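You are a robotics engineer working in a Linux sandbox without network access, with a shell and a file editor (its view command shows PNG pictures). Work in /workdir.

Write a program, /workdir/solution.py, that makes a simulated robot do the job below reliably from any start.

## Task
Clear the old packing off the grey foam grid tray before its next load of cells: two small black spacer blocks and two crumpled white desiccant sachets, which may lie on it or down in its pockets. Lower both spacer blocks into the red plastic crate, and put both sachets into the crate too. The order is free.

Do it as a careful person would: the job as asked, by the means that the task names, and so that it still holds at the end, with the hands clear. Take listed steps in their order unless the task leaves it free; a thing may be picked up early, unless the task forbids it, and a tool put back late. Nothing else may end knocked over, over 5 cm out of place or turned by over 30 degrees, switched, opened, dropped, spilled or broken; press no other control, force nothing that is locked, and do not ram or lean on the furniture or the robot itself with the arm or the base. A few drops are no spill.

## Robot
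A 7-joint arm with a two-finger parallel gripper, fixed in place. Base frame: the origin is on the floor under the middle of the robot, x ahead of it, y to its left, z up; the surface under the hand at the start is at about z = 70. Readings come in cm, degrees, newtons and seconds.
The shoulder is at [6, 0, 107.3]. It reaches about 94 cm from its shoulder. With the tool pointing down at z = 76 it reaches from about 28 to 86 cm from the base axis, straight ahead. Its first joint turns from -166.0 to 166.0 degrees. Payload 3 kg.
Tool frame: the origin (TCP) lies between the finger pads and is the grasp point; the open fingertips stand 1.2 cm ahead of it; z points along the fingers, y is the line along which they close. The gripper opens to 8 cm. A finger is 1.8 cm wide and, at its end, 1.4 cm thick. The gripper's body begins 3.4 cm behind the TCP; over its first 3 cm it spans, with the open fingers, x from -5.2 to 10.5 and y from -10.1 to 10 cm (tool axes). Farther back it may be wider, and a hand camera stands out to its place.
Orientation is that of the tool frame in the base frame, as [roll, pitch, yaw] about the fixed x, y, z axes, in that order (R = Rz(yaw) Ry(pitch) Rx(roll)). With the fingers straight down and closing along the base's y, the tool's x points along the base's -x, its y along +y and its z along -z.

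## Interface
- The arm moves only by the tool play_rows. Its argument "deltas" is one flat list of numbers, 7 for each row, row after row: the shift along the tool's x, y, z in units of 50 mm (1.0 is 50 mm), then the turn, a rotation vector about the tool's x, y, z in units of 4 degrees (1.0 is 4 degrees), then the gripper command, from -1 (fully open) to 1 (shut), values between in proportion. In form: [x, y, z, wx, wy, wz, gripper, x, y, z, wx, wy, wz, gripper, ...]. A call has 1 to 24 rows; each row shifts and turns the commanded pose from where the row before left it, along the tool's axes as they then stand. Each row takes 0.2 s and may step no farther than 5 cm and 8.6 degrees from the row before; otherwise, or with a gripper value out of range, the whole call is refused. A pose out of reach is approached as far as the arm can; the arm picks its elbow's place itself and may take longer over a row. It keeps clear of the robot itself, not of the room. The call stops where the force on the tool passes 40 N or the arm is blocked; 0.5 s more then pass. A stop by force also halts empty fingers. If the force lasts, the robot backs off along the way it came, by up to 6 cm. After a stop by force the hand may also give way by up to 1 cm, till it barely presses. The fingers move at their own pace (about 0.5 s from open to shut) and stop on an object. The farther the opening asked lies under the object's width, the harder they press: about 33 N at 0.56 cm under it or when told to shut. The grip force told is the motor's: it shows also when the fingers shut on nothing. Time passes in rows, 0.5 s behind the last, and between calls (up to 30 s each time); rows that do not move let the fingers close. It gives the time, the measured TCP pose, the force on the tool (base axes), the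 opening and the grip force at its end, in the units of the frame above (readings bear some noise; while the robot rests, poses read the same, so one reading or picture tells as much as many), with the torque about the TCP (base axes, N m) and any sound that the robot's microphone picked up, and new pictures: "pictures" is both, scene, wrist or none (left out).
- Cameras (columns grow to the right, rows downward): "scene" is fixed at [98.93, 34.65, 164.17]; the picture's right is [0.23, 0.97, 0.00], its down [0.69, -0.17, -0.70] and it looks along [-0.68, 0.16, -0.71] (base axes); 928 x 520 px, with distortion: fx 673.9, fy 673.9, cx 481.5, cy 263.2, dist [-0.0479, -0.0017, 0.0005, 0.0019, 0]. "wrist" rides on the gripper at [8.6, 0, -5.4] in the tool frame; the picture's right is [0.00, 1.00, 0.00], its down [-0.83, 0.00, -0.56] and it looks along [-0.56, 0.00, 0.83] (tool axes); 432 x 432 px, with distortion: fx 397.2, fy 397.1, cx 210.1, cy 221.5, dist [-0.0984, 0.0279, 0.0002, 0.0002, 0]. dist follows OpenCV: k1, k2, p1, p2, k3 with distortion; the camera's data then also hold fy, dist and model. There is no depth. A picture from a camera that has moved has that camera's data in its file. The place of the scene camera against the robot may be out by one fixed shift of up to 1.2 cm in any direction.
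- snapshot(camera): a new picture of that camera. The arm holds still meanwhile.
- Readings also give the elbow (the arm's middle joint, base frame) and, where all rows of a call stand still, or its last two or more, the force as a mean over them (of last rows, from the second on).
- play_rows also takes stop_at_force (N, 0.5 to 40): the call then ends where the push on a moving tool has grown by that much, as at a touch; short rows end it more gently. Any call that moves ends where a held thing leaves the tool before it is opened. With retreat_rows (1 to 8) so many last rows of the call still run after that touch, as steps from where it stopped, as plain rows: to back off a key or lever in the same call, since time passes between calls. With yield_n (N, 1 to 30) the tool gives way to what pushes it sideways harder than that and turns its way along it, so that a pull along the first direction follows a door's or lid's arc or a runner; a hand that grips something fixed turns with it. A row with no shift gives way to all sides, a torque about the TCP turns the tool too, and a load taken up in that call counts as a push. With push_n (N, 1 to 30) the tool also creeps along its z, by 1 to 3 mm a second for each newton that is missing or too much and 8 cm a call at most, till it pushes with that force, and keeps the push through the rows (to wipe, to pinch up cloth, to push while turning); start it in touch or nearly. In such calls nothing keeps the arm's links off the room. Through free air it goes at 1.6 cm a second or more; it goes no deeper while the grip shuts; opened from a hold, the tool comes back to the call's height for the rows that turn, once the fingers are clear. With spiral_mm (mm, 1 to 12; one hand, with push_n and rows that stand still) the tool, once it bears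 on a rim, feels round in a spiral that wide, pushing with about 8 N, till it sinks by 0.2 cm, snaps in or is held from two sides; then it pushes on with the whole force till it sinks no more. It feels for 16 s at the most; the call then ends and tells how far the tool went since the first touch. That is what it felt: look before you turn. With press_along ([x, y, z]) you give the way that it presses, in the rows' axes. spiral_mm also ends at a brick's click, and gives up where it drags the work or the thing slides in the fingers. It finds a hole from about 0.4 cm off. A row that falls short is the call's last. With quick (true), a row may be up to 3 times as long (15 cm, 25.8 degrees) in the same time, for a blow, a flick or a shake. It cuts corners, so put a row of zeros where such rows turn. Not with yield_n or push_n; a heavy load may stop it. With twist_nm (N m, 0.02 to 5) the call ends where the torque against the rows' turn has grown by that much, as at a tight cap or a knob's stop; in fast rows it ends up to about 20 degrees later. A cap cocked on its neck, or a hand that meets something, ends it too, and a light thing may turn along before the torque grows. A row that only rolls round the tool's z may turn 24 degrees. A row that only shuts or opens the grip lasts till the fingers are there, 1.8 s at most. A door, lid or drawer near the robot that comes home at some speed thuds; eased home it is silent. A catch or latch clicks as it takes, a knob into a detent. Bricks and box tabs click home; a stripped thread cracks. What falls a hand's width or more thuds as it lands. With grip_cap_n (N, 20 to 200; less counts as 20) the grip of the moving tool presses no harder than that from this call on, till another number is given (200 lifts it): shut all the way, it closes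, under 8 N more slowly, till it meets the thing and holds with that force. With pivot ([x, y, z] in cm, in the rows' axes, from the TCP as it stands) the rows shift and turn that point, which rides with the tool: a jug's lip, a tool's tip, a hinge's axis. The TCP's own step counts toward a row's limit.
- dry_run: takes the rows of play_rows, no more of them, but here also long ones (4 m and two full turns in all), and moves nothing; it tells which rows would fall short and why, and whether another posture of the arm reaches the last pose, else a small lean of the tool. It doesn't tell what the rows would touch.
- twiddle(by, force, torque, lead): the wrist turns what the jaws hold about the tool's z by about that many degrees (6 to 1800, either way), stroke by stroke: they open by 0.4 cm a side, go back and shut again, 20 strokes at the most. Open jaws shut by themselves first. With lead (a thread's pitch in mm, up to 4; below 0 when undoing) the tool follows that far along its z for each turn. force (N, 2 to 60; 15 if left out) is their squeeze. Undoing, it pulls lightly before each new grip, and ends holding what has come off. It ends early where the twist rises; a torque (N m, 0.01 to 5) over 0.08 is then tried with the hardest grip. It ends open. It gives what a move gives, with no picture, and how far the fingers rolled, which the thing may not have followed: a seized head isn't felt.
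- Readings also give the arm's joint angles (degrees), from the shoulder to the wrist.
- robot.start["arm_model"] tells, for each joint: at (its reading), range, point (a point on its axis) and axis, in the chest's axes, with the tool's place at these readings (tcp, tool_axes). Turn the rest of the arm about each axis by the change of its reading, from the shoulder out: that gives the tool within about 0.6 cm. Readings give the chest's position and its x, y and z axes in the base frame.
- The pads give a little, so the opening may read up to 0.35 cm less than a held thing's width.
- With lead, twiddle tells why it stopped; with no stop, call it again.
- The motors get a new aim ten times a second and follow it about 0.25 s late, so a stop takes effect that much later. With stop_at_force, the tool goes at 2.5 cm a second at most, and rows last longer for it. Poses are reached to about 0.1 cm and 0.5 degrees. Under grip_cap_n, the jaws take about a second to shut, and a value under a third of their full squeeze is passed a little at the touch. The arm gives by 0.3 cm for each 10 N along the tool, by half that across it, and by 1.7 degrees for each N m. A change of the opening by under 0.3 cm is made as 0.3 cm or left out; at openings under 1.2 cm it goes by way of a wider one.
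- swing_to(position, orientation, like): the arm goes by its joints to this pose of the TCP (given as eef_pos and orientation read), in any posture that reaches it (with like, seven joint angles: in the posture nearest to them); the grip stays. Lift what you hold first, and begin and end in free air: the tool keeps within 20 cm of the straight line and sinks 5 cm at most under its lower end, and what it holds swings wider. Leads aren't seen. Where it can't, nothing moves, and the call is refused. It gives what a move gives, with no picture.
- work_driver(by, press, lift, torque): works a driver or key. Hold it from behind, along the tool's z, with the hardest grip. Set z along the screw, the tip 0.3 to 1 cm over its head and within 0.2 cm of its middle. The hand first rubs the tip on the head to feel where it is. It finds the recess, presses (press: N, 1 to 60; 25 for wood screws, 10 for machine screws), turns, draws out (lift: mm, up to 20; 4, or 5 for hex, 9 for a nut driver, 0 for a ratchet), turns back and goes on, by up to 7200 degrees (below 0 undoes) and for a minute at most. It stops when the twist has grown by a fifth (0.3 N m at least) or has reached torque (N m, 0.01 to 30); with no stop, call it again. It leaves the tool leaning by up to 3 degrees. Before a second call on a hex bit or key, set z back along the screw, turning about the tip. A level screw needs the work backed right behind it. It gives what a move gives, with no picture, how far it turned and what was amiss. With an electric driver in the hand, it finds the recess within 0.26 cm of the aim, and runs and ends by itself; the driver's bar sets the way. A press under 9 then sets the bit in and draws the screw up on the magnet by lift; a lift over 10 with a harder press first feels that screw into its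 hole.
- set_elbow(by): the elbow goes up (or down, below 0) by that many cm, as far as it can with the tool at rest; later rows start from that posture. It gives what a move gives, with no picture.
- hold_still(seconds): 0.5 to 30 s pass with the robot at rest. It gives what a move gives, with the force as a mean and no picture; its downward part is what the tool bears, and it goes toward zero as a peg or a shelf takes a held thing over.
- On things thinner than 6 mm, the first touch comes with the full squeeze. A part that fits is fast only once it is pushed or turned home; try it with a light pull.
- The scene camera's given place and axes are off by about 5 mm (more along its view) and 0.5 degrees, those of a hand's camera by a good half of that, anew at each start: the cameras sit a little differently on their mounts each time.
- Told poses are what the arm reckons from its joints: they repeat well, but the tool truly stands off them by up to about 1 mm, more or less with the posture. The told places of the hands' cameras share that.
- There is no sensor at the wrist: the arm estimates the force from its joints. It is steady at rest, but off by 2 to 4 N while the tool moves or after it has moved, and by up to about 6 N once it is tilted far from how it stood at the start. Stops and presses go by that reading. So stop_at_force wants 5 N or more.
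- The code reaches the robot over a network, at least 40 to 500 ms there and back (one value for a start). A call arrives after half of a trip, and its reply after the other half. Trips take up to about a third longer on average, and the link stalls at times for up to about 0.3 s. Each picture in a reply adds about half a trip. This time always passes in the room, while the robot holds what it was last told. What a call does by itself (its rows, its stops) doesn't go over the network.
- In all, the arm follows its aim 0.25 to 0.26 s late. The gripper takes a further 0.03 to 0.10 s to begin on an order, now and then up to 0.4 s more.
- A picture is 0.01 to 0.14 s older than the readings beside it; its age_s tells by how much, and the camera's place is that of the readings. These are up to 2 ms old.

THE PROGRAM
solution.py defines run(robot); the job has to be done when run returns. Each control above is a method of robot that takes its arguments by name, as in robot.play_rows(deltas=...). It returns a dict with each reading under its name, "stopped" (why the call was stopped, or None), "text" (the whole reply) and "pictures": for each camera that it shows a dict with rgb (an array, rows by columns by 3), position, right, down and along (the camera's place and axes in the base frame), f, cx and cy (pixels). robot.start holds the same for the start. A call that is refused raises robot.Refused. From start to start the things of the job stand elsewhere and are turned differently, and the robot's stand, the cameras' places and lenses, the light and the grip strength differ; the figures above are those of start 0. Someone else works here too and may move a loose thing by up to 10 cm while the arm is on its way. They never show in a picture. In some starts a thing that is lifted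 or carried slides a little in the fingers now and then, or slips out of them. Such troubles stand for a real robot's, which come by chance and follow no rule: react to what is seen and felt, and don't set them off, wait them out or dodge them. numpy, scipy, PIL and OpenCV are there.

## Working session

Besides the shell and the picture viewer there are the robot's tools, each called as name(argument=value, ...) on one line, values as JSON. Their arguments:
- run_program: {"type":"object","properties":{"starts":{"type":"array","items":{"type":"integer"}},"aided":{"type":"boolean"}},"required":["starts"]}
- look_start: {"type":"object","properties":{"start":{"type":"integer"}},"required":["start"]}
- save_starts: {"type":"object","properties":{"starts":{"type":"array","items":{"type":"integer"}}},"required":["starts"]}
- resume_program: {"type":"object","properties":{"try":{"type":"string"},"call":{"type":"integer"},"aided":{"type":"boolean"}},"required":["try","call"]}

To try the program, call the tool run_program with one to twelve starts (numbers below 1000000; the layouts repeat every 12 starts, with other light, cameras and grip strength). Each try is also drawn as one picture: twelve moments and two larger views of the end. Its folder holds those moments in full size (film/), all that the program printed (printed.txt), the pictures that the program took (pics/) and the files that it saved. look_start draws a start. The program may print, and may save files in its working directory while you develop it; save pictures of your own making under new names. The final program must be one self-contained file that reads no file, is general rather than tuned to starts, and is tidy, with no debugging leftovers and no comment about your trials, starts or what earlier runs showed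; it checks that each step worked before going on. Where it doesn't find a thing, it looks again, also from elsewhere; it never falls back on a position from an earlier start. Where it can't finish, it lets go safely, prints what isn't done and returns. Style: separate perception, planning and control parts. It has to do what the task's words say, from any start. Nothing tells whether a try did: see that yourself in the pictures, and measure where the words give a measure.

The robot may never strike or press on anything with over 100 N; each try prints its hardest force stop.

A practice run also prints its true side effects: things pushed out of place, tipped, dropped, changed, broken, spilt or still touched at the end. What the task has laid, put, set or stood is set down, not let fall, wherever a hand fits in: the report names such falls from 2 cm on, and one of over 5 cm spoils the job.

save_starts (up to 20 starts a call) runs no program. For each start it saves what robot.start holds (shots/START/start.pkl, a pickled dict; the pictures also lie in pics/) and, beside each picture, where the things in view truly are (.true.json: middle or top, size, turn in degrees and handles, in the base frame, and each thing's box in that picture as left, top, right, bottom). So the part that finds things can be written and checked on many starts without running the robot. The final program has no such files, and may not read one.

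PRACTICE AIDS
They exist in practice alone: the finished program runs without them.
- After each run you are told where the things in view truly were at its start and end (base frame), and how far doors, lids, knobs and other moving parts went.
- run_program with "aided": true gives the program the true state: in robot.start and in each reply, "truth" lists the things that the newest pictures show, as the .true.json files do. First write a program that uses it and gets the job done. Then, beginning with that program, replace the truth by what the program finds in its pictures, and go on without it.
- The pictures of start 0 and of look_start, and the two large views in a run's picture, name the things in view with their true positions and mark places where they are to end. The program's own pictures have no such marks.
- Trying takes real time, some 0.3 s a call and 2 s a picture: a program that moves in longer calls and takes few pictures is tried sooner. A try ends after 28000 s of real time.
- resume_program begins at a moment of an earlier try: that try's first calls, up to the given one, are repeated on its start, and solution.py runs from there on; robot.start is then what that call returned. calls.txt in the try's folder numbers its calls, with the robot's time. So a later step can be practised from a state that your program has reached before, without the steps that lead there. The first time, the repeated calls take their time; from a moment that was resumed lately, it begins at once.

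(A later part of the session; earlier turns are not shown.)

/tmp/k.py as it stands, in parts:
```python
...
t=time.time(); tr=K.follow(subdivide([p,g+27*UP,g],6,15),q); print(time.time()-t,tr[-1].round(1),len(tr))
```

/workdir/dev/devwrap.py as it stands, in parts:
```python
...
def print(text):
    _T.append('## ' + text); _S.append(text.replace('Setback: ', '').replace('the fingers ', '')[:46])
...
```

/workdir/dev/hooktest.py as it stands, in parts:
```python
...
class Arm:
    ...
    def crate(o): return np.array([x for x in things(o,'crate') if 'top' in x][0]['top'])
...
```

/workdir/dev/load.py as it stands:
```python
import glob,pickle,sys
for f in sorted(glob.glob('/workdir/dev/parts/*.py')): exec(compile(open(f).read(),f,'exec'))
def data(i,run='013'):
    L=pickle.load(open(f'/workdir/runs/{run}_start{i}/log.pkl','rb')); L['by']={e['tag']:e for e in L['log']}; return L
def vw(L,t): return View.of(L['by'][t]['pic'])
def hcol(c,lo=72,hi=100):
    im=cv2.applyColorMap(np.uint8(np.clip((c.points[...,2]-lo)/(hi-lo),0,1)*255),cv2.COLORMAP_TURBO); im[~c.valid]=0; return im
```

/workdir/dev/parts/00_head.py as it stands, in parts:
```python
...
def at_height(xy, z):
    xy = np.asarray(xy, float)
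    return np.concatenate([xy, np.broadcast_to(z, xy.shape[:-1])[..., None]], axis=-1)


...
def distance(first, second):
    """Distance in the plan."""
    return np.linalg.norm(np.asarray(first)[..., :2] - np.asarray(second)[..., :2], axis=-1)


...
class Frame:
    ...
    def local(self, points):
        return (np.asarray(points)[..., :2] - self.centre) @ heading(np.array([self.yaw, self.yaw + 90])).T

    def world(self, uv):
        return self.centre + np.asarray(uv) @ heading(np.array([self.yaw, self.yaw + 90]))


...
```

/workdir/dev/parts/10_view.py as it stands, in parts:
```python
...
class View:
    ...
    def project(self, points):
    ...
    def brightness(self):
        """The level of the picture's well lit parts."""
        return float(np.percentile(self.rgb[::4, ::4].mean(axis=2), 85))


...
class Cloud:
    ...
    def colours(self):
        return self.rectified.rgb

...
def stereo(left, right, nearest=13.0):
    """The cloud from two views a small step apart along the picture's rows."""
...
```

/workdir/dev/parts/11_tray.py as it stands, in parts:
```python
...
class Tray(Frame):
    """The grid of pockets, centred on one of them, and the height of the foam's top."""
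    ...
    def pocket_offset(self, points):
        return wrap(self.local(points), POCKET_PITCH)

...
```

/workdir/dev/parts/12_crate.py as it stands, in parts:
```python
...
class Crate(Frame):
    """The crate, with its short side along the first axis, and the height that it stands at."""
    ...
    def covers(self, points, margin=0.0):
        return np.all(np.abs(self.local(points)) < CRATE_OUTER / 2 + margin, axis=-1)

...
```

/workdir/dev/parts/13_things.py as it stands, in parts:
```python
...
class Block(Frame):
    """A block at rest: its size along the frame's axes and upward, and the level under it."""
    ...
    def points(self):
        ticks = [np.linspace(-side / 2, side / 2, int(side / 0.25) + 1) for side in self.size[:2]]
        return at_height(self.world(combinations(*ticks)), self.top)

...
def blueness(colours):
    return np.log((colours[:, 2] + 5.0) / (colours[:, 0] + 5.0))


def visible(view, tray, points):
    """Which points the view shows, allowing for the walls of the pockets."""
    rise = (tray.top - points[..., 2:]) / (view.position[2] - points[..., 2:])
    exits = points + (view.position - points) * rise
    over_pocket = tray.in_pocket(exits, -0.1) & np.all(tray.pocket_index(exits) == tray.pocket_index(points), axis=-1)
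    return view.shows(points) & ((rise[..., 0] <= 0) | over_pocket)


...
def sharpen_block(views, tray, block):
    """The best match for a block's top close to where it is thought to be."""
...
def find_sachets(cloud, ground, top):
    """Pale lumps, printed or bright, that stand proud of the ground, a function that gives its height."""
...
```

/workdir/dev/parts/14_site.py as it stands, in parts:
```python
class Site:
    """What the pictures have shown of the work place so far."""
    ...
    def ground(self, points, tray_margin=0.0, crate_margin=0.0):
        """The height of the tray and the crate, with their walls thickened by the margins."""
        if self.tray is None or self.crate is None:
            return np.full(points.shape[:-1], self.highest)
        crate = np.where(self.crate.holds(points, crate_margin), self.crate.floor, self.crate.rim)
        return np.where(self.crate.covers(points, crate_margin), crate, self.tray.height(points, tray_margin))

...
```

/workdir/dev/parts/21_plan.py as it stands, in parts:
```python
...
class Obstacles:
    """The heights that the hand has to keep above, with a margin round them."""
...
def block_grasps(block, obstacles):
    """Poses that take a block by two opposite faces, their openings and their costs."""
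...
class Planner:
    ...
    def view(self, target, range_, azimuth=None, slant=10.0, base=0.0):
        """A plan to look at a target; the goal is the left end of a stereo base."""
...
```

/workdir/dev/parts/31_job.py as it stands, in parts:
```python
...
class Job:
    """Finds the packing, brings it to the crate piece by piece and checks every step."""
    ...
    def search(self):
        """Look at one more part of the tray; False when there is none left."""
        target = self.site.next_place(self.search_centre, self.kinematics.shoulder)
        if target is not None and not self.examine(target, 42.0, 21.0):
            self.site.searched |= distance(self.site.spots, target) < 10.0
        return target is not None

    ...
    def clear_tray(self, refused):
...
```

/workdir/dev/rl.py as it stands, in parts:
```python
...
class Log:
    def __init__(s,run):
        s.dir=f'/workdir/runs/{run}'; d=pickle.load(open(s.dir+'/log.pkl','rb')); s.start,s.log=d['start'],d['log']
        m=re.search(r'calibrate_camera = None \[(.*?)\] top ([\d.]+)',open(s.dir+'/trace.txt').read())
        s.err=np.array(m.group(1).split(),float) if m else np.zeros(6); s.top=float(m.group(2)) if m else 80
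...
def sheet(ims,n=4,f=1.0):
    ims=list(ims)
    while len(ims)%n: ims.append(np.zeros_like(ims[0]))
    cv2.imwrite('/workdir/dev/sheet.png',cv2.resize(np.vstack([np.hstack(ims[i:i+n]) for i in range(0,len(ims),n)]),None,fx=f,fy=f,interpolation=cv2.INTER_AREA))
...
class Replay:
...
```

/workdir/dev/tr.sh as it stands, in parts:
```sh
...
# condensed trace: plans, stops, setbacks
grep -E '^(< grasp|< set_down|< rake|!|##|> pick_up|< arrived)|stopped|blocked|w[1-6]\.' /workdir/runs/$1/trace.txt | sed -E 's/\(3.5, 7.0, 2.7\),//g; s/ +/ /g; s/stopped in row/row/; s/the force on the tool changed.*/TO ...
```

```bash
cd /workdir; cat > dev/t21.py <<'E'
exec(open('/workdir/dev/rl.py').read())
def upto(run,n):
    R=Replay(run,n); J=Job(R)
    try: J.clear_tray(R.Refused)
    except End as e: print('end',e)
    return J
E
grep -n -B8 'grasp = None' runs/023_start41/trace.txt | head -10 | cut -c1-100; python - <<'E'
exec(open('/workdir/dev/t21.py').read())
J=upto('023_start41',44)
s=J.site; print(s.clutter, s.tray, s.crate)
b=[t for t in s.things if t.kind=='block' and t.centre[1]>30][0]
print(b.centre,s.tray.pocket_offset(b.centre))
for m in (.25,0):
    p,o,c=block_grasps(b,Obstacles(s,[t for t in s.things if t is not b],m)); print(len(p), p[np.argsort(c)[:3]])
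E
```

```text
36-< take_in = None [Block([20.6 41.9],45,(3.5, 7.0, 2.7),74.3,0.82),Sachet([ 6.6 46.6],124,top 86.8
37-< search = True 
38-> pick_up(Block([20.6 41.9],45,(3.5, 7.0, 2.7),74.3,0.82))
39-   38 t74.9 n1  [11.1, 40.83, 116.27] [133. -24.] w8.0 F[-2.2, -0.2, -2.0] 
40-   39 t77.1 n0  [26.87, 35.16, 116.2] [120.  11.] w8.0 F[-1.9, 0.0, 0.2] 
41-   40 t79.5 n7  [26.97, 35.2, 89.63] [120.  11.] w8.0 F[-1.3, -0.2, 0.3] 
42-   42 t81.5 n2  [23.41, 33.08, 89.61] [120.  11.] w8.0 F[-0.3, 0.4, 1.6] 
43-< take_in = None [Block([20.6 41.8],45,(3.5, 7.0, 2.7),74.3,0.79),Sachet([ 6.6 46.6],124,top 86.8
44:< grasp = None 
--
Setback: no room to grasp a block
end 44 swing_to
[[  2.  55.  82.]
 [ 13.  36. 108.]] Tray(centre=array([35.3, 26.9]), yaw=np.float64(44.88912262872588), top=np.float64(79.97481668559358)) Crate(centre=array([49.2, 55.9]), yaw=np.float64(44.82484237332312), base=np.float64(79.97481668559358))
[20.6 41.8] [0.1 0.1]
74 [[ 20.6  41.8  76.8 225.    0.    0. ]
 [ 20.6  41.8  76.8 225.    0.    0. ]
 [ 21.1  42.2  76.8 225.    0.    0. ]]
74 [[ 20.6  41.8  76.8 225.    0.    0. ]
 [ 20.6  41.8  76.8 225.    0.    0. ]
 [ 21.1  42.2  76.8 225.    0.    0. ]]
```

```bash
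cd /workdir; sed -n 30,37p runs/023_start41/trace.txt | cut -c1-100; python - <<'E'
exec(open('/workdir/dev/t21.py').read())
L=Log('023_start41')
ns=[n+1 for n,e in enumerate(L.log) if e[0]=='snapshot' and 30<n<40]; print(ns)
c=stereo(L.view(ns[-2]),L.view(ns[-1]))
m=c.valid&(c.points[...,2]>100); print(m.sum(), np.argwhere(m).mean(0))
sheet([np.uint8(c.colours)[...,::-1].copy(),hcol(c,70,110)],2)
E
grep -h -o 'clutter [0-9]*' runs/023_*/trace.txt | sort -k2 -n | uniq -c | tr '\n' ';'
```

```text
< take_in = None [Block([50.1 12.4],45,(3.5, 7.0, 2.7),74.3,0.82),Sachet([34.5 18.5],124,top 85.5),B
< search = True 
> search()
   33 t63.1 n1  [39.08, 8.82, 112.87] [133. -24.] w8.0 F[-0.3, 0.8, -0.3] 
   34 t65.9 n0  [15.18, 44.7, 112.86] [133. -24.] w8.0 F[0.0, 0.1, 1.3] 
   36 t68.1 n2  [11.07, 40.79, 112.85] [133. -24.] w8.0 F[-2.1, 0.5, 0.3] 
< take_in = None [Block([20.6 41.9],45,(3.5, 7.0, 2.7),74.3,0.82),Sachet([ 6.6 46.6],124,top 86.8),B
< search = True 
[32, 35, 37]
132 [152.2 421.4]
     78 clutter 0;     19 clutter 1;     41 clutter 2;     10 clutter 4;      1 clutter 5;      2 clutter 6;      1 clutter 7;      1 clutter 9;      5 clutter 10;      5 clutter 16;
```

View /workdir/dev/sheet.png

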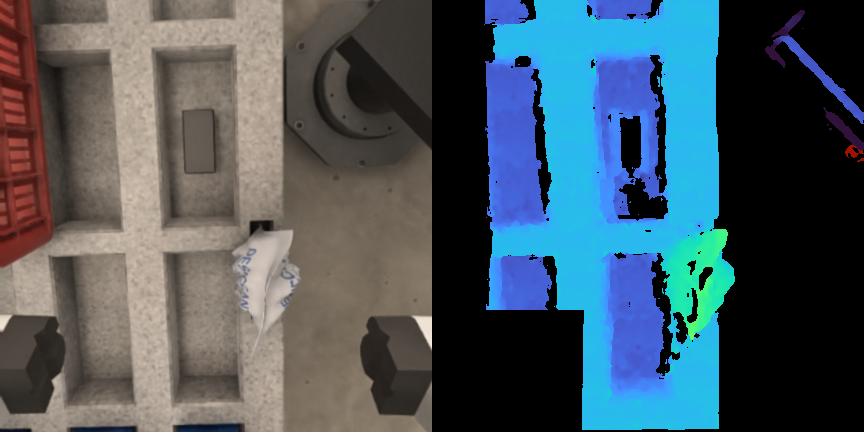

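```bash
cd /workdir; cat > dev/t22.py <<'E'
exec(open('/workdir/dev/rl.py').read())
def clouds(L):
    for n in range(1,len(L.log)-1):
        a,m,b=L.log[n-1],L.log[n],L.log[n+1]
        if a[0]==b[0]=='snapshot' and a[1]['camera']==b[1]['camera']=='wrist' and m[0]=='play_rows' and len(m[1]['deltas'])<=21 and abs(m[1]['deltas'][1])>0.25 and abs(m[1]['deltas'][2])<0.1:
            V=[L.view(n),L.view(n+2)]
            if 3<np.linalg.norm(V[0].position-V[1].position)<7.5: yield n,stereo(*V)
import json
def layout(run,L):
    i=int(run.split('start')[1])%12
    T=json.load(open(f'/workdir/shots/{i}/pics/000_scene.true.json'))['things']
    B=[t for t in T if 'block' in t['name']]; C=[t for t in T if 'top' in t][0]
    site=Site(); site.tray=Tray(np.array(B[0]['centre'][:2]),B[0]['yaw'],L.top); site.crate=Crate(np.array(C['top'][:2]),B[0]['yaw'],L.top)
    return site,T
E
cat > dev/t23.py <<'E'
exec(open('/workdir/dev/t22.py').read())
for s in eval(sys.argv[1]):
    run=f'023_start{s}'; L=Log(run); site,T=layout(run,L); S=[t['centre'] for t in T if 'sachet' in t['name']]
    out=[]
    for n,c in clouds(L):
        p=c.points[c.valid]; p=p[(p[:,2]>81.5)&~site.crate.covers(p,3.0)]
        for q in S: p=p[distance(p,q)>9]
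        cells,counts=np.unique(np.round(p),axis=0,return_counts=True); cells=cells[counts>20]
        if len(cells): out.append(f"{n}:{len(cells)}@{site.crate.local(np.median(cells,0)).round()}z{cells[:,2].min():.0f}-{cells[:,2].max():.0f}")
    print(s,' '.join(out))
E
python dev/t23.py "range(32,38)" & python dev/t23.py "range(38,44)"; wait
```

```text
32 85:4@[-20.  -3.]z82-83
33 41:2@[-30.  18.]z82-82 85:1@[-21.   3.]z82-82 137:3@[-19.  -0.]z82-83
34 85:1@[-21.  -2.]z82-82 135:4@[21.  4.]z82-82
35 57:2@[  5. -23.]z82-83
36 75:1@[-19.  -6.]z82-82 91:2@[-28. -30.]z84-84 162:5@[-19.   0.]z82-85
37 30:19@[-29.  43.]z82-85 71:9@[-33.  43.]z82-92 101:7@[20. -5.]z82-85
38 51:4@[-32.   8.]z84-84
39 164:8@[-19.  -6.]z82-84
40 35:2@[-33.  43.]z82-83 165:1@[-33.   8.]z83-83
41 35:2@[-39.  11.]z108-108
42 30:3@[-40.   4.]z82-84
43 95:2@[-27.   9.]z84-84 164:3@[-18.  17.]z82-84
```

```bash
cd /workdir; sed -n '/^   138 /,/^   175 /p' runs/023_start40/trace.txt | grep -E '^   (14[0-5]|15[5-9]|16[01])|take_in' | sed -E 's/\(3.5, 7.0, 2.7\),//g; s/ +/ /g' | cut -c1-150; grep -A3 'a block was moved' runs/023_start40/trace.txt | head -0; grep take_in runs/023_start40/trace.txt | sed -n '5,6p' | cut -c1-260;  python - <<'E'
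exec(open('/workdir/dev/t21.py').read())
L=Log('023_start40')
print(L.log[142][2]['text'][:600])
ns=[n+1 for n,e in enumerate(L.log) if e[0]=='snapshot' and (40<n<56 or 130<n<174)]; print(ns)
sheet([L.pic(n)['rgb'][...,::-1].copy() for n in ns if L.pic(n)['rgb'].shape[1]<500],6,0.6)
E
for r in runs/02[1-3]_*; do grep -A9 '^< rake = \[Plan' $r/trace.txt | grep -E '^< rake|stop_at_force.: 5' -A2 | grep -vE '^--' | grep -E 'rake = \[|force.: 5|n[1-5] ' | sed -E 's/stopped in.*limit.*/LIMIT/; s/stopped.*//; s/ +/ /g; s/\{.*\}//; s/ t[0-9.]+//; s/w0.0//' | cut -c1-90 | head -5 | tr '\n' '|' | sed "s#^#$r #; s/$/\n/"; done
```

```text
 140 t316.5 n9 {'stop_at_force': 7} [17.62, 56.05, 78.95] [135. -3.] w0.0 F[-1.9, -1.9, 0.3] 
 141 t319.7 n18 {'stop_at_force': 5} [17.64, 56.0, 78.34] [135. -3.] w0.0 F[0.7, 0.8, 4.1] stopped in row 11: the force on the tool changed by as much
 142 t321.8 n5 [17.63, 56.03, 78.26] [135. -3.] w0.0 F[-1.5, -2.5, 6.3] 
 143 t323.3 n3 [18.43, 55.24, 78.34] [135. -3.] w0.0 F[0.5, -1.6, -0.1] stopped in row 3: the force on the tool passed its limit at 40 N (the 
 144 t324.7 n2 [18.37, 55.21, 83.25] [135. -3.] w0.0 F[1.5, 1.7, 0.7] 
 145 t326.6 n3 [18.39, 55.23, 83.24] [135. -3.] w8.0 F[1.7, 1.3, 0.6] 
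< take_in = None [Block([19.7 54.2],45,74.4,0.80),Block([41.2 64. ],45,81.3,0.70),Sachet([44.9 66.4],119,top 89.7)] clutter 2
 155 t346.6 n11 [17.66, 56.14, 82.38] [135. -3.] w0.0 F[-0.6, -1.4, 3.7] 
 156 t349.3 n9 {'stop_at_force': 7} [17.74, 56.05, 78.9] [135. -3.] w0.0 F[0.5, -1.5, 1.7] 
 157 t352.4 n18 {'stop_at_force': 5} [17.69, 56.1, 78.36] [135. -3.] w0.0 F[-1.4, -0.7, 2.4] stopped in row 10: the force on the tool changed by as mu
 158 t354.4 n5 [17.71, 56.1, 78.3] [135. -3.] w0.0 F[-2.7, -1.1, 7.9] 
 159 t356.0 n3 [20.55, 53.25, 78.31] [135. -3.] w0.0 F[-1.0, 2.1, 5.1] 
 160 t357.6 n3 [20.55, 53.27, 83.18] [135. -3.] w0.0 F[0.3, 0.0, 1.1] 
 161 t359.5 n3 [20.54, 53.27, 83.21] [135. -3.] w8.0 F[-0.5, 0.9, 1.8] 
< take_in = None [Block([22.2 51.6],45,74.4,0.68),Block([41.2 64. ],45,81.3,0.70),Sachet([44.9 66.4],119,top 89.7)] clutter 2
< take_in = None [Block([22.7 50.2],44,(3.5, 7.0, 2.7),74.4,0.59),Sachet([ 8.4 55. ],127,top 87.0),Block([52.1 20.7],45,(3.5, 7.0, 2.7),74.4,0.77),Sachet([36.4 26.9],133,top 85.7)] clutter 2
< take_in = None [Block([19.4 54.2],44,(3.5, 7.0, 2.7),74.4,0.57),Sachet([ 8.4 55. ],127,top 87.0),Block([52.1 20.7],45,(3.5, 7.0, 2.7),74.4,0.77),Sachet([36.4 26.9],133,top 85.7)] clutter 2
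t: 323.3
eef_pos: [18.43, 55.24, 78.34]
orientation: [180.0, -3.0, -45.0]
contact_force: [0.5, -1.6, -0.1]
moment: [0.12, 0.13, 0.02]
grip_width: 0.0
gripper_force: 0.0
joint angles: [77.0, 31.9, 0.5, 121.2, -5.9, 28.6, -52.4]
elbow: [11.31, 23.08, 129.81]
joints allow a turn about the tool's z of: [210.0, -190.0]
chest position: [0.01, 0.0, 107.31]
chest axes: [[1.0, 0.0, 0.0], [0.0, 1.0, 0.0], [0.0, 0.0, 1.0]]
stops so far: 1, the hardest at 40 N
stopped in row 3: the force on the tool passed its limit at 40 N (the readings are from after the stop); the commanded pose is now the measured one
[43, 47, 52, 54, 133, 135, 149, 151, 165, 167, 171]
runs/021_start2 < rake = [Plan([ 31. 40.4 78.5 -44.9 -18. 0. ],0.0,z 104.3),[-1.6 1.6 0. 0. 0. 0. ]] | 54 n4 [25.42, 43.63, 104.29] [165. -24.] w8.01 F[-0.1, 2.0, -2.2] | 59 n19  [31.0, 40.4, 78.38] [-45. -18.]  F[1.0, 0.7, -0.5] | 60 n5 [31.01, 40.38, 78.31] [-45. -18.]  F[0.7, 0.6, 1.8] | 61 n2 [29.44, 41.95, 78.33] [-45. -18.]  F[3.5, 0.1, 3.5] |
runs/022_start20 < rake = [Plan([ 27.4 30.5 78.4 -43.9 -5.9 0. ],0.0,z 104.3),[-2.9 2.8 0. 0. 0. 0. ]] | 79 n4 [20.96, 34.98, 104.31] [166. -24.] w7.97 F[-0.9, 1.3, 1.7] | 84 n19  [27.42, 30.56, 78.36] [-44. -6.]  F[-1.5, 0.8, 2.0] | 85 n5 [27.42, 30.55, 78.33] [-44. -6.]  F[-4.3, -0.6, 11.8] | 86 n3 [24.5, 33.32, 78.29] [-44. -6.]  F[0.6, -1.1, 9.5] |
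runs/022_start26 < rake = [Plan([ 30.7 40. 78.4 -45.5 -18. 0. ],0.0,z 104.2),[-1.5 1.5 0. 0. 0. 0. ]] | 84 n4 [25.56, 43.61, 104.18] [165. -24.] w7.96 F[-1.1, 0.5, -1.2] | 89 n18  [30.84, 40.0, 78.33] [-46. -18.]  F[-1.5, -1.9, -0.1] | 90 n5 [30.78, 39.95, 78.25] [-46. -18.]  F[-2.8, -2.9, 6.6] | 91 n2 [29.19, 41.55, 78.26] [-46. -18.]  F[-0.6, -0.8, 5.7] |
runs/023_start39 < rake = [Plan([ 24.9 51.4 78.4 -44.9 -18. 0. ],0.0,z 104.2),[-1.6 1.6 0. 0. 0. 0. ]] | 55 n4 [19.74, 54.88, 104.24] [165. -25.] w8.0 F[0.1, 0.6, -1.1] | 60 n17  [24.97, 51.41, 78.39] [-45. -18.]  F[-0.2, 0.8, 0.4] | 61 n5 [24.95, 51.41, 78.31] [-45. -18.]  F[-0.6, 0.3, 5.1] | 62 n2 [23.39, 52.92, 78.36] [-45. -18.]  F[1.9, -1.1, 4.5] |
runs/023_start40 < rake = [Plan([ 17.6 56. 78.3 135. -3. 0. ],0.0,z 104.3),[ 2.8 -2.8 0. 0. 0. 0. ]] | 136 n4 [19.95, 52.0, 104.23] [-135. -24.] w7.96 F[0.9, 1.0, 0.7] | 141 n18  [17.64, 56.0, 78.34] [135. -3.]  F[0.7, 0.8, 4.1] | 142 n5 [17.63, 56.03, 78.26] [135. -3.]  F[-1.5, -2.5, 6.3] | 143 n3 [18.43, 55.24, 78.34] [135. -3.]  F[0.5, -1.6, -0.1] LIMIT|
runs/023_start43 < rake = [Plan([ 41.5 39.3 78.4 -44.9 -18. 0. ],0.0,z 104.2),[-1.7 1.7 0. 0. 0. 0. ]] | 82 n4 [35.04, 42.09, 104.21] [165. -24.] w7.96 F[-0.3, -0.3, 0.2] | 87 n19  [41.38, 39.27, 78.39] [-45. -18.]  F[1.6, 0.3, 0.6] | 88 n5 [41.44, 39.27, 78.29] [-45. -18.]  F[-0.1, -0.2, 8.8] | 89 n2 [39.87, 40.88, 78.29] [-45. -18.]  F[1.4, -1.5, 7.1] |
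```

View /workdir/dev/sheet.png

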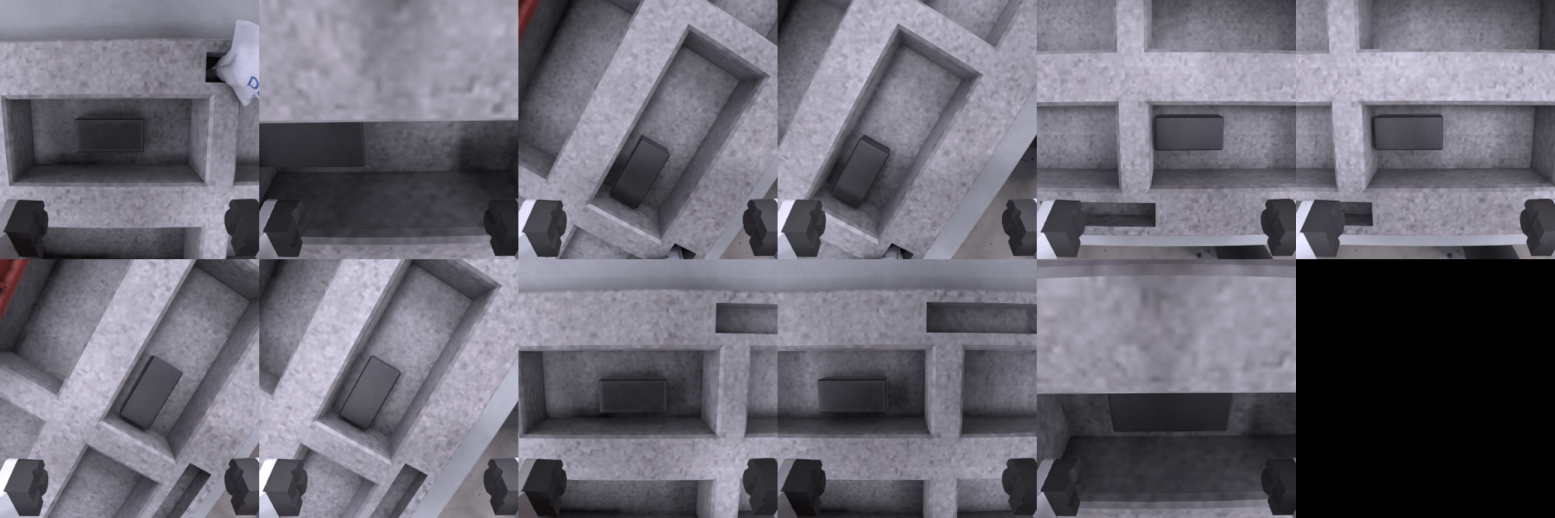

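```bash
cd /workdir; for s in 36 37 43; do echo == $s; grep -E '^(< take_in|< grasp|< rake|< still|!|> pick_up|> search)' runs/023_start$s/trace.txt | sed -E 's/\(3.5, 7.0, 2.7\),//g; s/ +/ /g; s/,Sachet\([^)]*\)//g; s/= None \[/[/' | cut -c1-150 | awk '/pick_up\(Sachet/{exit} {print}' | tail -n +3; done
```

```text
== 36
> search()
< take_in [Block([48.3 31.3],45,74.3,0.73),Block([19. 60.7],44,74.3,0.83)] clutter 0
> search()
< take_in [Block([48.3 31.3],45,74.3,0.73),Block([19. 60.7],44,74.3,0.83)] clutter 0
> search()
< take_in [Block([18.9 60.7],45,74.3,0.75),Block([48.3 31.3],45,74.3,0.73)] clutter 0
> pick_up(Block([18.9 60.7],45,74.3,0.75))
< take_in [Block([18.9 60.9],45,74.3,0.80),Block([48.3 31.3],45,74.3,0.73)] clutter 0
< grasp = Plan([ 18.9 60.9 76.8 225. 0. 0. ],8.0,z 104.2) 
< still_shown = False 
! pick_up: a block was moved
> pick_up(Block([18.9 60.9],45,74.3,0.80))
< take_in [Block([19. 60.7],45,74.3,0.75),Block([48.3 31.3],45,74.3,0.73)] clutter 0
< grasp = Plan([19. 60.7 76.8 45. 0. 0. ],8.0,z 104.2) 
< take_in [Block([47.2 65.2],46,81.2,0.70),Block([48.3 31.3],45,74.3,0.73)] clutter 1
> pick_up(Block([48.3 31.3],45,74.3,0.73))
< take_in [Block([48.3 31.4],45,74.3,0.82),Block([47.2 65.2],46,81.2,0.70)] clutter 1
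< grasp = Plan([ 48.3 31.4 76.8 225. 0. 0. ],8.0,z 104.2) 
< still_shown = False 
! pick_up: a block was moved
> pick_up(Block([48.3 31.4],45,74.3,0.82))
< take_in [Block([48.3 31.4],44,74.3,0.80),Block([47.2 65.2],46,81.2,0.70)] clutter 1
< grasp = Plan([48.3 31.4 76.8 44.2 0. 0. ],8.0,z 104.2) 
< take_in [Block([47.1 65.2],45,81.2,0.80),Block([41.2 73.6],45,81.2,0.67)] clutter 1
== 37
> search()
< take_in [Block([26.7 34. ],45,74.3,0.76),Block([21.5 20.4],48,74.3,0.54)] clutter 16
> pick_up(Block([26.7 34. ],45,74.3,0.76))
< take_in [Block([26.5 33.8],46,74.3,0.71),Block([21.5 20.4],48,74.3,0.54)] clutter 16
< grasp = Plan([ 26.5 33.8 76.8 225.8 0. 0. ],8.0,z 104.2) 
< still_shown = True 
< take_in [Block([45.7 47.7],44,81.2,0.66),Block([21.5 20.4],48,74.3,0.54)] clutter 16
> pick_up(Block([21.5 20.4],48,74.3,0.54))
< take_in [Block([45.7 47.7],44,81.2,0.66)] clutter 16
! pick_up: a block is not where it was seen
> search()
< take_in [Sachet([14. 37.8],112,top 86.2),Block([45.7 47.7],44,81.2,0.66)] clutter 16
> search()
< take_in [Sachet([ 1.9 58.2],66,top 92.2),Block([45.7 47.7],44,81.2,0.66)] clutter 2
> search()
< take_in [Block([56.2 4.6],46,74.3,0.72),Block([45.7 47.7],44,81.2,0.66)] clutter 2
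> pick_up(Block([56.2 4.6],46,74.3,0.72))
< take_in [Block([56.1 4.3],46,74.3,0.78),Block([45.7 47.7],44,81.2,0.66)] clutter 2
< grasp = Plan([56.1 4.3 76.8 45.8 0. 0. ],8.0,z 104.2) 
< still_shown = True 
< take_in [Block([45.7 47.8],45,81.2,0.75),Block([65.1 48. ],49,81.2,0.66)] clutter 10
== 43
> search()
< take_in [Block([36.7 43.7],46,74.3,0.68)] clutter 0
> search()
< take_in [Block([66.2 14.3],45,74.3,0.71),Block([36.7 43.7],46,74.3,0.68)] clutter 0
> pick_up(Block([66.2 14.3],45,74.3,0.71))
< take_in [Block([66.2 14.3],45,74.3,0.69),Block([36.7 43.7],46,74.3,0.68)] clutter 0
< grasp = Plan([66.2 14.3 76.8 45. 0. 0. ],8.0,z 104.2) 
< still_shown = True 
< take_in [Block([55.3 57.5],44,81.2,0.59),Block([36.7 43.7],46,74.3,0.68)] clutter 0
> pick_up(Block([36.7 43.7],46,74.3,0.68))
< take_in [Block([36.6 43.7],45,74.3,0.79),Block([55.3 57.5],44,81.2,0.59)] clutter 0
< grasp = Plan([ 37.1 44.2 76.8 225. 0. 0. ],8.0,z 104.2) 
< still_shown = True 
! pick_up: the fingers did not get round a block
> pick_up(Block([36.6 43.7],45,74.3,0.79))
< take_in [Block([39.1 41.7],44,74.3,0.76),Block([55.3 57.5],44,81.2,0.59)] clutter 0
< grasp = None 
< rake = [Plan([ 41.5 39.3 78.4 -44.9 -18. 0. ],0.0,z 104.2),[-1.7 1.7 0. 0. 0. 0. ]] 
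< rake = True 
> pick_up(Block([39.1 41.7],44,74.3,0.76))
< take_in [Block([37.5 43.5],44,74.3,0.76),Block([55.3 57.5],44,81.2,0.59)] clutter 0
< grasp = Plan([37.5 43.5 76.8 43.8 0. 0. ],8.0,z 104.2) 
< take_in [Block([55.1 57.8],44,81.2,0.70),Block([64.7 47.9],45,81.2,0.53)] clutter 0
```

```bash
cd /workdir; grep -E '^(< take_in|!|> pick_up|> search)' runs/023_start37/trace.txt | sed -E 's/Block\([^)]*\)[^)]*\),?//g; s/ +/ /g; s/= None \[/[/' | cut -c1-170 | tail -18; python - <<'E'
exec(open('/workdir/dev/t22.py').read())
L=Log('023_start37'); site,T=layout('023_start37',L)
ims=[]
for n,c in clouds(L):
    if n in (30,71,67,68,66):
        ims+=[np.uint8(c.colours)[...,::-1].copy(),hcol(c,70,100)]
        for s in find_sachets(c,lambda p:site.ground(p,.6,.6),L.top):
            sh=s.colours.mean(1)/c.views[0].brightness()
            print(n,s.centre,round(s.top,1),len(s.points),np.percentile(sh,(10,50,90)).round(2).tolist(),np.percentile(blueness(s.colours),(5,30,50,95)).round(2).tolist())
sheet(ims,4,0.8)
E
```

```text
> pick_up()
< take_in [Sachet([12.4 39. ],123,top 87.5),Sachet([40.1 11.2],167,top 86.0)] clutter 16
! pick_up: a block is not where it was seen
> search()
< take_in [Sachet([14. 37.8],112,top 86.2),Sachet([40.1 11.2],167,top 86.0)] clutter 16
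> search()
< take_in [Sachet([ 1.9 58.2],66,top 92.2),Sachet([12.7 38.8],130,top 86.0),Sachet([40.1 11.2],167,top 86.0)] clutter 2
> search()
< take_in [Sachet([40.7 10.9],136,top 85.6),Sachet([ 1.9 58.2],66,top 92.2),Sachet([12.7 38.8],130,top 86.0),] clutter 2
> pick_up()
< take_in [Sachet([40.7 10.9],136,top 85.6),Sachet([ 1.9 58.2],66,top 92.2),Sachet([12.7 38.8],130,top 86.0),] clutter 2
< take_in [Sachet([40.7 10.9],136,top 85.6),Sachet([ 1.9 58.2],66,top 92.2),Sachet([12.7 38.8],130,top 86.0)] clutter 10
> pick_up(Sachet([40.7 10.9],136,top 85.6))
< take_in [Sachet([40.6 10.6],137,top 86.0),Sachet([ 1.9 58.2],66,top 92.2),Sachet([12.7 38.8],130,top 86.0)] clutter 10
< take_in [Sachet([48.2 57.5],132,top 89.1),Sachet([ 1.9 58.2],66,top 92.2),Sachet([12.7 38.8],130,top 86.0)] clutter 10
> pick_up(Sachet([12.7 38.8],130,top 86.0))
< take_in [Sachet([12.4 38.8],126,top 87.5),Sachet([48.2 57.5],132,top 89.1),Sachet([ 1.9 58.2],66,top 92.2)] clutter 10
< take_in [Sachet([55.6 38.1],50,top 90.8),Sachet([48.2 57.5],132,top 89.1),Sachet([ 1.9 58.2],66,top 92.2)] clutter 10
30 [12.4 39. ] 87.5 5427 [0.67, 1.06, 1.26] [-0.12, -0.06, -0.06, 0.07]
66 [14.1 37.9] 86.2 2963 [0.85, 1.25, 1.44] [-0.08, -0.06, -0.06, 0.07]
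71 [ 1.8 58.3] 92.2 1722 [0.46, 0.56, 0.61] [0.15, 0.65, 0.74, 1.07]
71 [12.6 38.8] 86.0 5245 [0.78, 1.25, 1.52] [-0.09, -0.06, -0.06, 0.08]
```

View /workdir/dev/sheet.png

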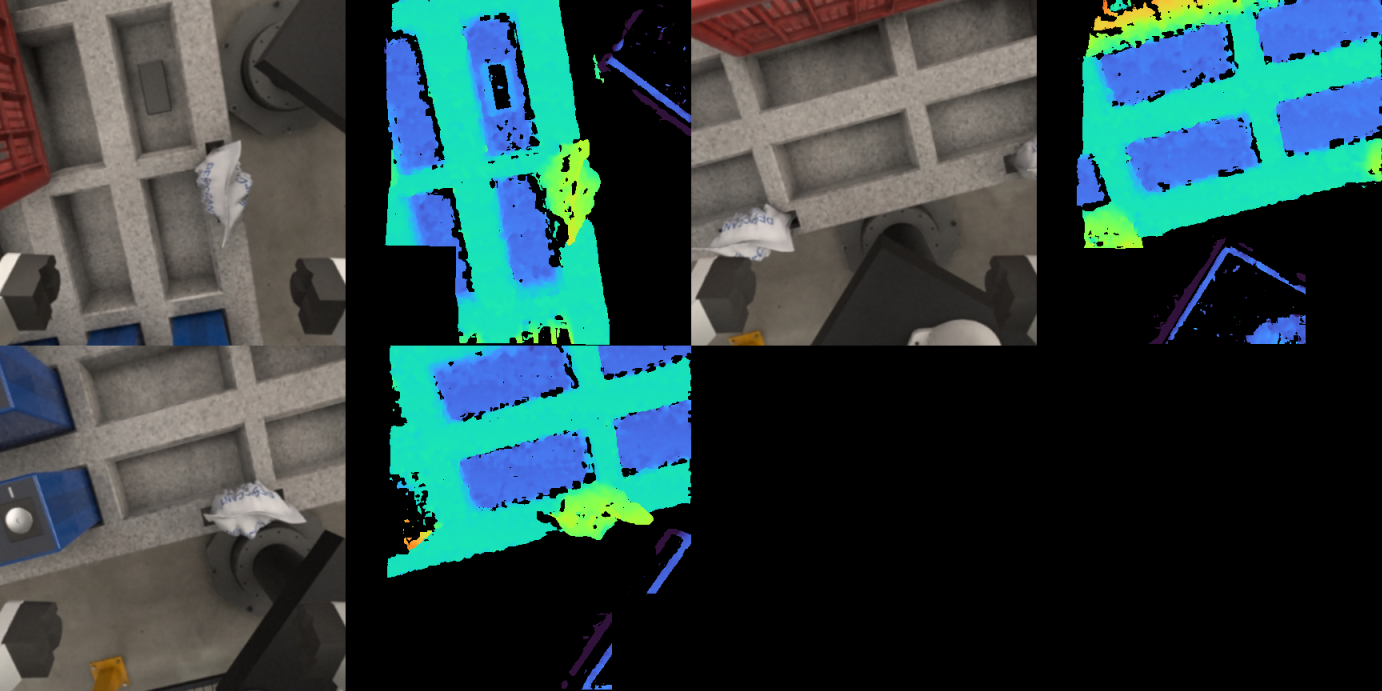

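```bash
cd /workdir; cat > dev/t24.py <<'E'
exec(open('/workdir/dev/t22.py').read())
ims=[]
for run in sorted(os.path.basename(p) for p in glob.glob('/workdir/runs/02[23]_*')):
    L=Log(run); site,T=layout(run,L); lines=open(L.dir+'/trace.txt').read().split('\n'); out=[]
    for k,l in enumerate(lines):
        if l.startswith('< still_shown'):
            n=int(lines[k-1].split()[0])+1
            g=[x for x in lines[:k] if x.startswith('< grasp')][-1]; gp=np.array(re.search(r'\[(.*?)\]',g).group(1).split(),float)
            t=[x for x in lines[:k] if x.startswith('< take_in')][-1]
            bs=[Block(np.array(a.split(),float),float(b),eval(c),L.top-5.7) for a,b,c in re.findall(r'Block\(\[(.*?)\],(-?\d+),(\(.*?\)),',t)]
            b=min(bs,key=lambda b:distance(b.centre,gp)); v=L.view(n)
            m=sharpen_block([v],site.tray,b)
            vis=visible(v,site.tray,b.points[None]).mean()
            out.append(f"{l[16]} s{m.score:.2f} d{distance(m.centre,b.centre):.2f} v{vis:.2f}")
            if l[16]=='F' or run[-2:]=='43':
                im=v.rgb[...,::-1].copy(); cs=v.project(at_height(b.world(np.array([[-.5,-.5],[.5,-.5],[.5,.5],[-.5,.5]])*b.size[:2]),b.top))
                cv2.polylines(im,[cs.astype(int)],True,(0,255,0),1); cv2.putText(im,run[-2:]+' '+out[-1],(5,20),0,.7,(0,255,255),2); ims.append(im)
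    print(run[-2:],' | '.join(out))
sheet(ims,5,.7)
E
sed -i '1a import os' dev/t22.py; python dev/t24.py
```

```text
20 T s0.79 d0.04 v1.00 | F s0.05 d0.67 v1.00 | T s0.75 d0.06 v1.00
21 T s0.83 d0.06 v1.00 | T s0.80 d0.04 v1.00
22 T s0.64 d0.22 v0.96 | T s0.82 d0.16 v1.00 | T s0.79 d0.15 v1.00
23 T s0.70 d0.06 v1.00 | T s0.78 d0.11 v1.00
24 T s0.69 d0.18 v1.00 | T s0.73 d0.11 v1.00
25 T s0.76 d0.11 v1.00 | T s0.67 d0.02 v1.00
26 T s0.69 d0.06 v1.00 | F s0.13 d0.43 v1.00
27 T s0.74 d0.15 v1.00 | F s0.64 d0.09 v1.00
28 T s0.80 d0.11 v1.00 | T s0.80 d0.19 v1.00 | T s0.77 d0.25 v1.00
29 T s0.81 d0.23 v1.00 | T s0.83 d0.11 v1.00
30 T s0.82 d0.17 v1.00 | F s0.75 d0.04 v1.00
31 T s0.81 d0.12 v1.00 | T s0.78 d0.07 v1.00
32 T s0.77 d0.12 v1.00 | T s0.79 d0.06 v1.00
33 T s0.70 d0.13 v1.00 | T s0.82 d0.17 v1.00
34 T s0.76 d0.17 v1.00 | T s0.76 d0.04 v1.00
35 T s0.76 d0.10 v1.00 | T s0.76 d0.14 v1.00 | T s0.62 d0.15 v0.88
36 F s0.56 d0.18 v1.00 | F s0.50 d0.16 v1.00
37 T s0.78 d0.26 v1.00 | T s0.73 d0.06 v1.00
38 F s0.73 d0.15 v1.00 | T s0.80 d0.21 v1.00
39 F s0.13 d0.58 v1.00 | T s0.79 d0.18 v1.00
40 F s0.29 d0.38 v1.00 | T s0.81 d0.16 v1.00 | T s0.70 d0.24 v0.73
41 T s0.72 d0.15 v1.00
42 T s0.82 d0.18 v1.00 | T s0.82 d0.11 v1.00
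43 T s0.79 d0.12 v1.00 | T s0.78 d0.50 v1.00
```

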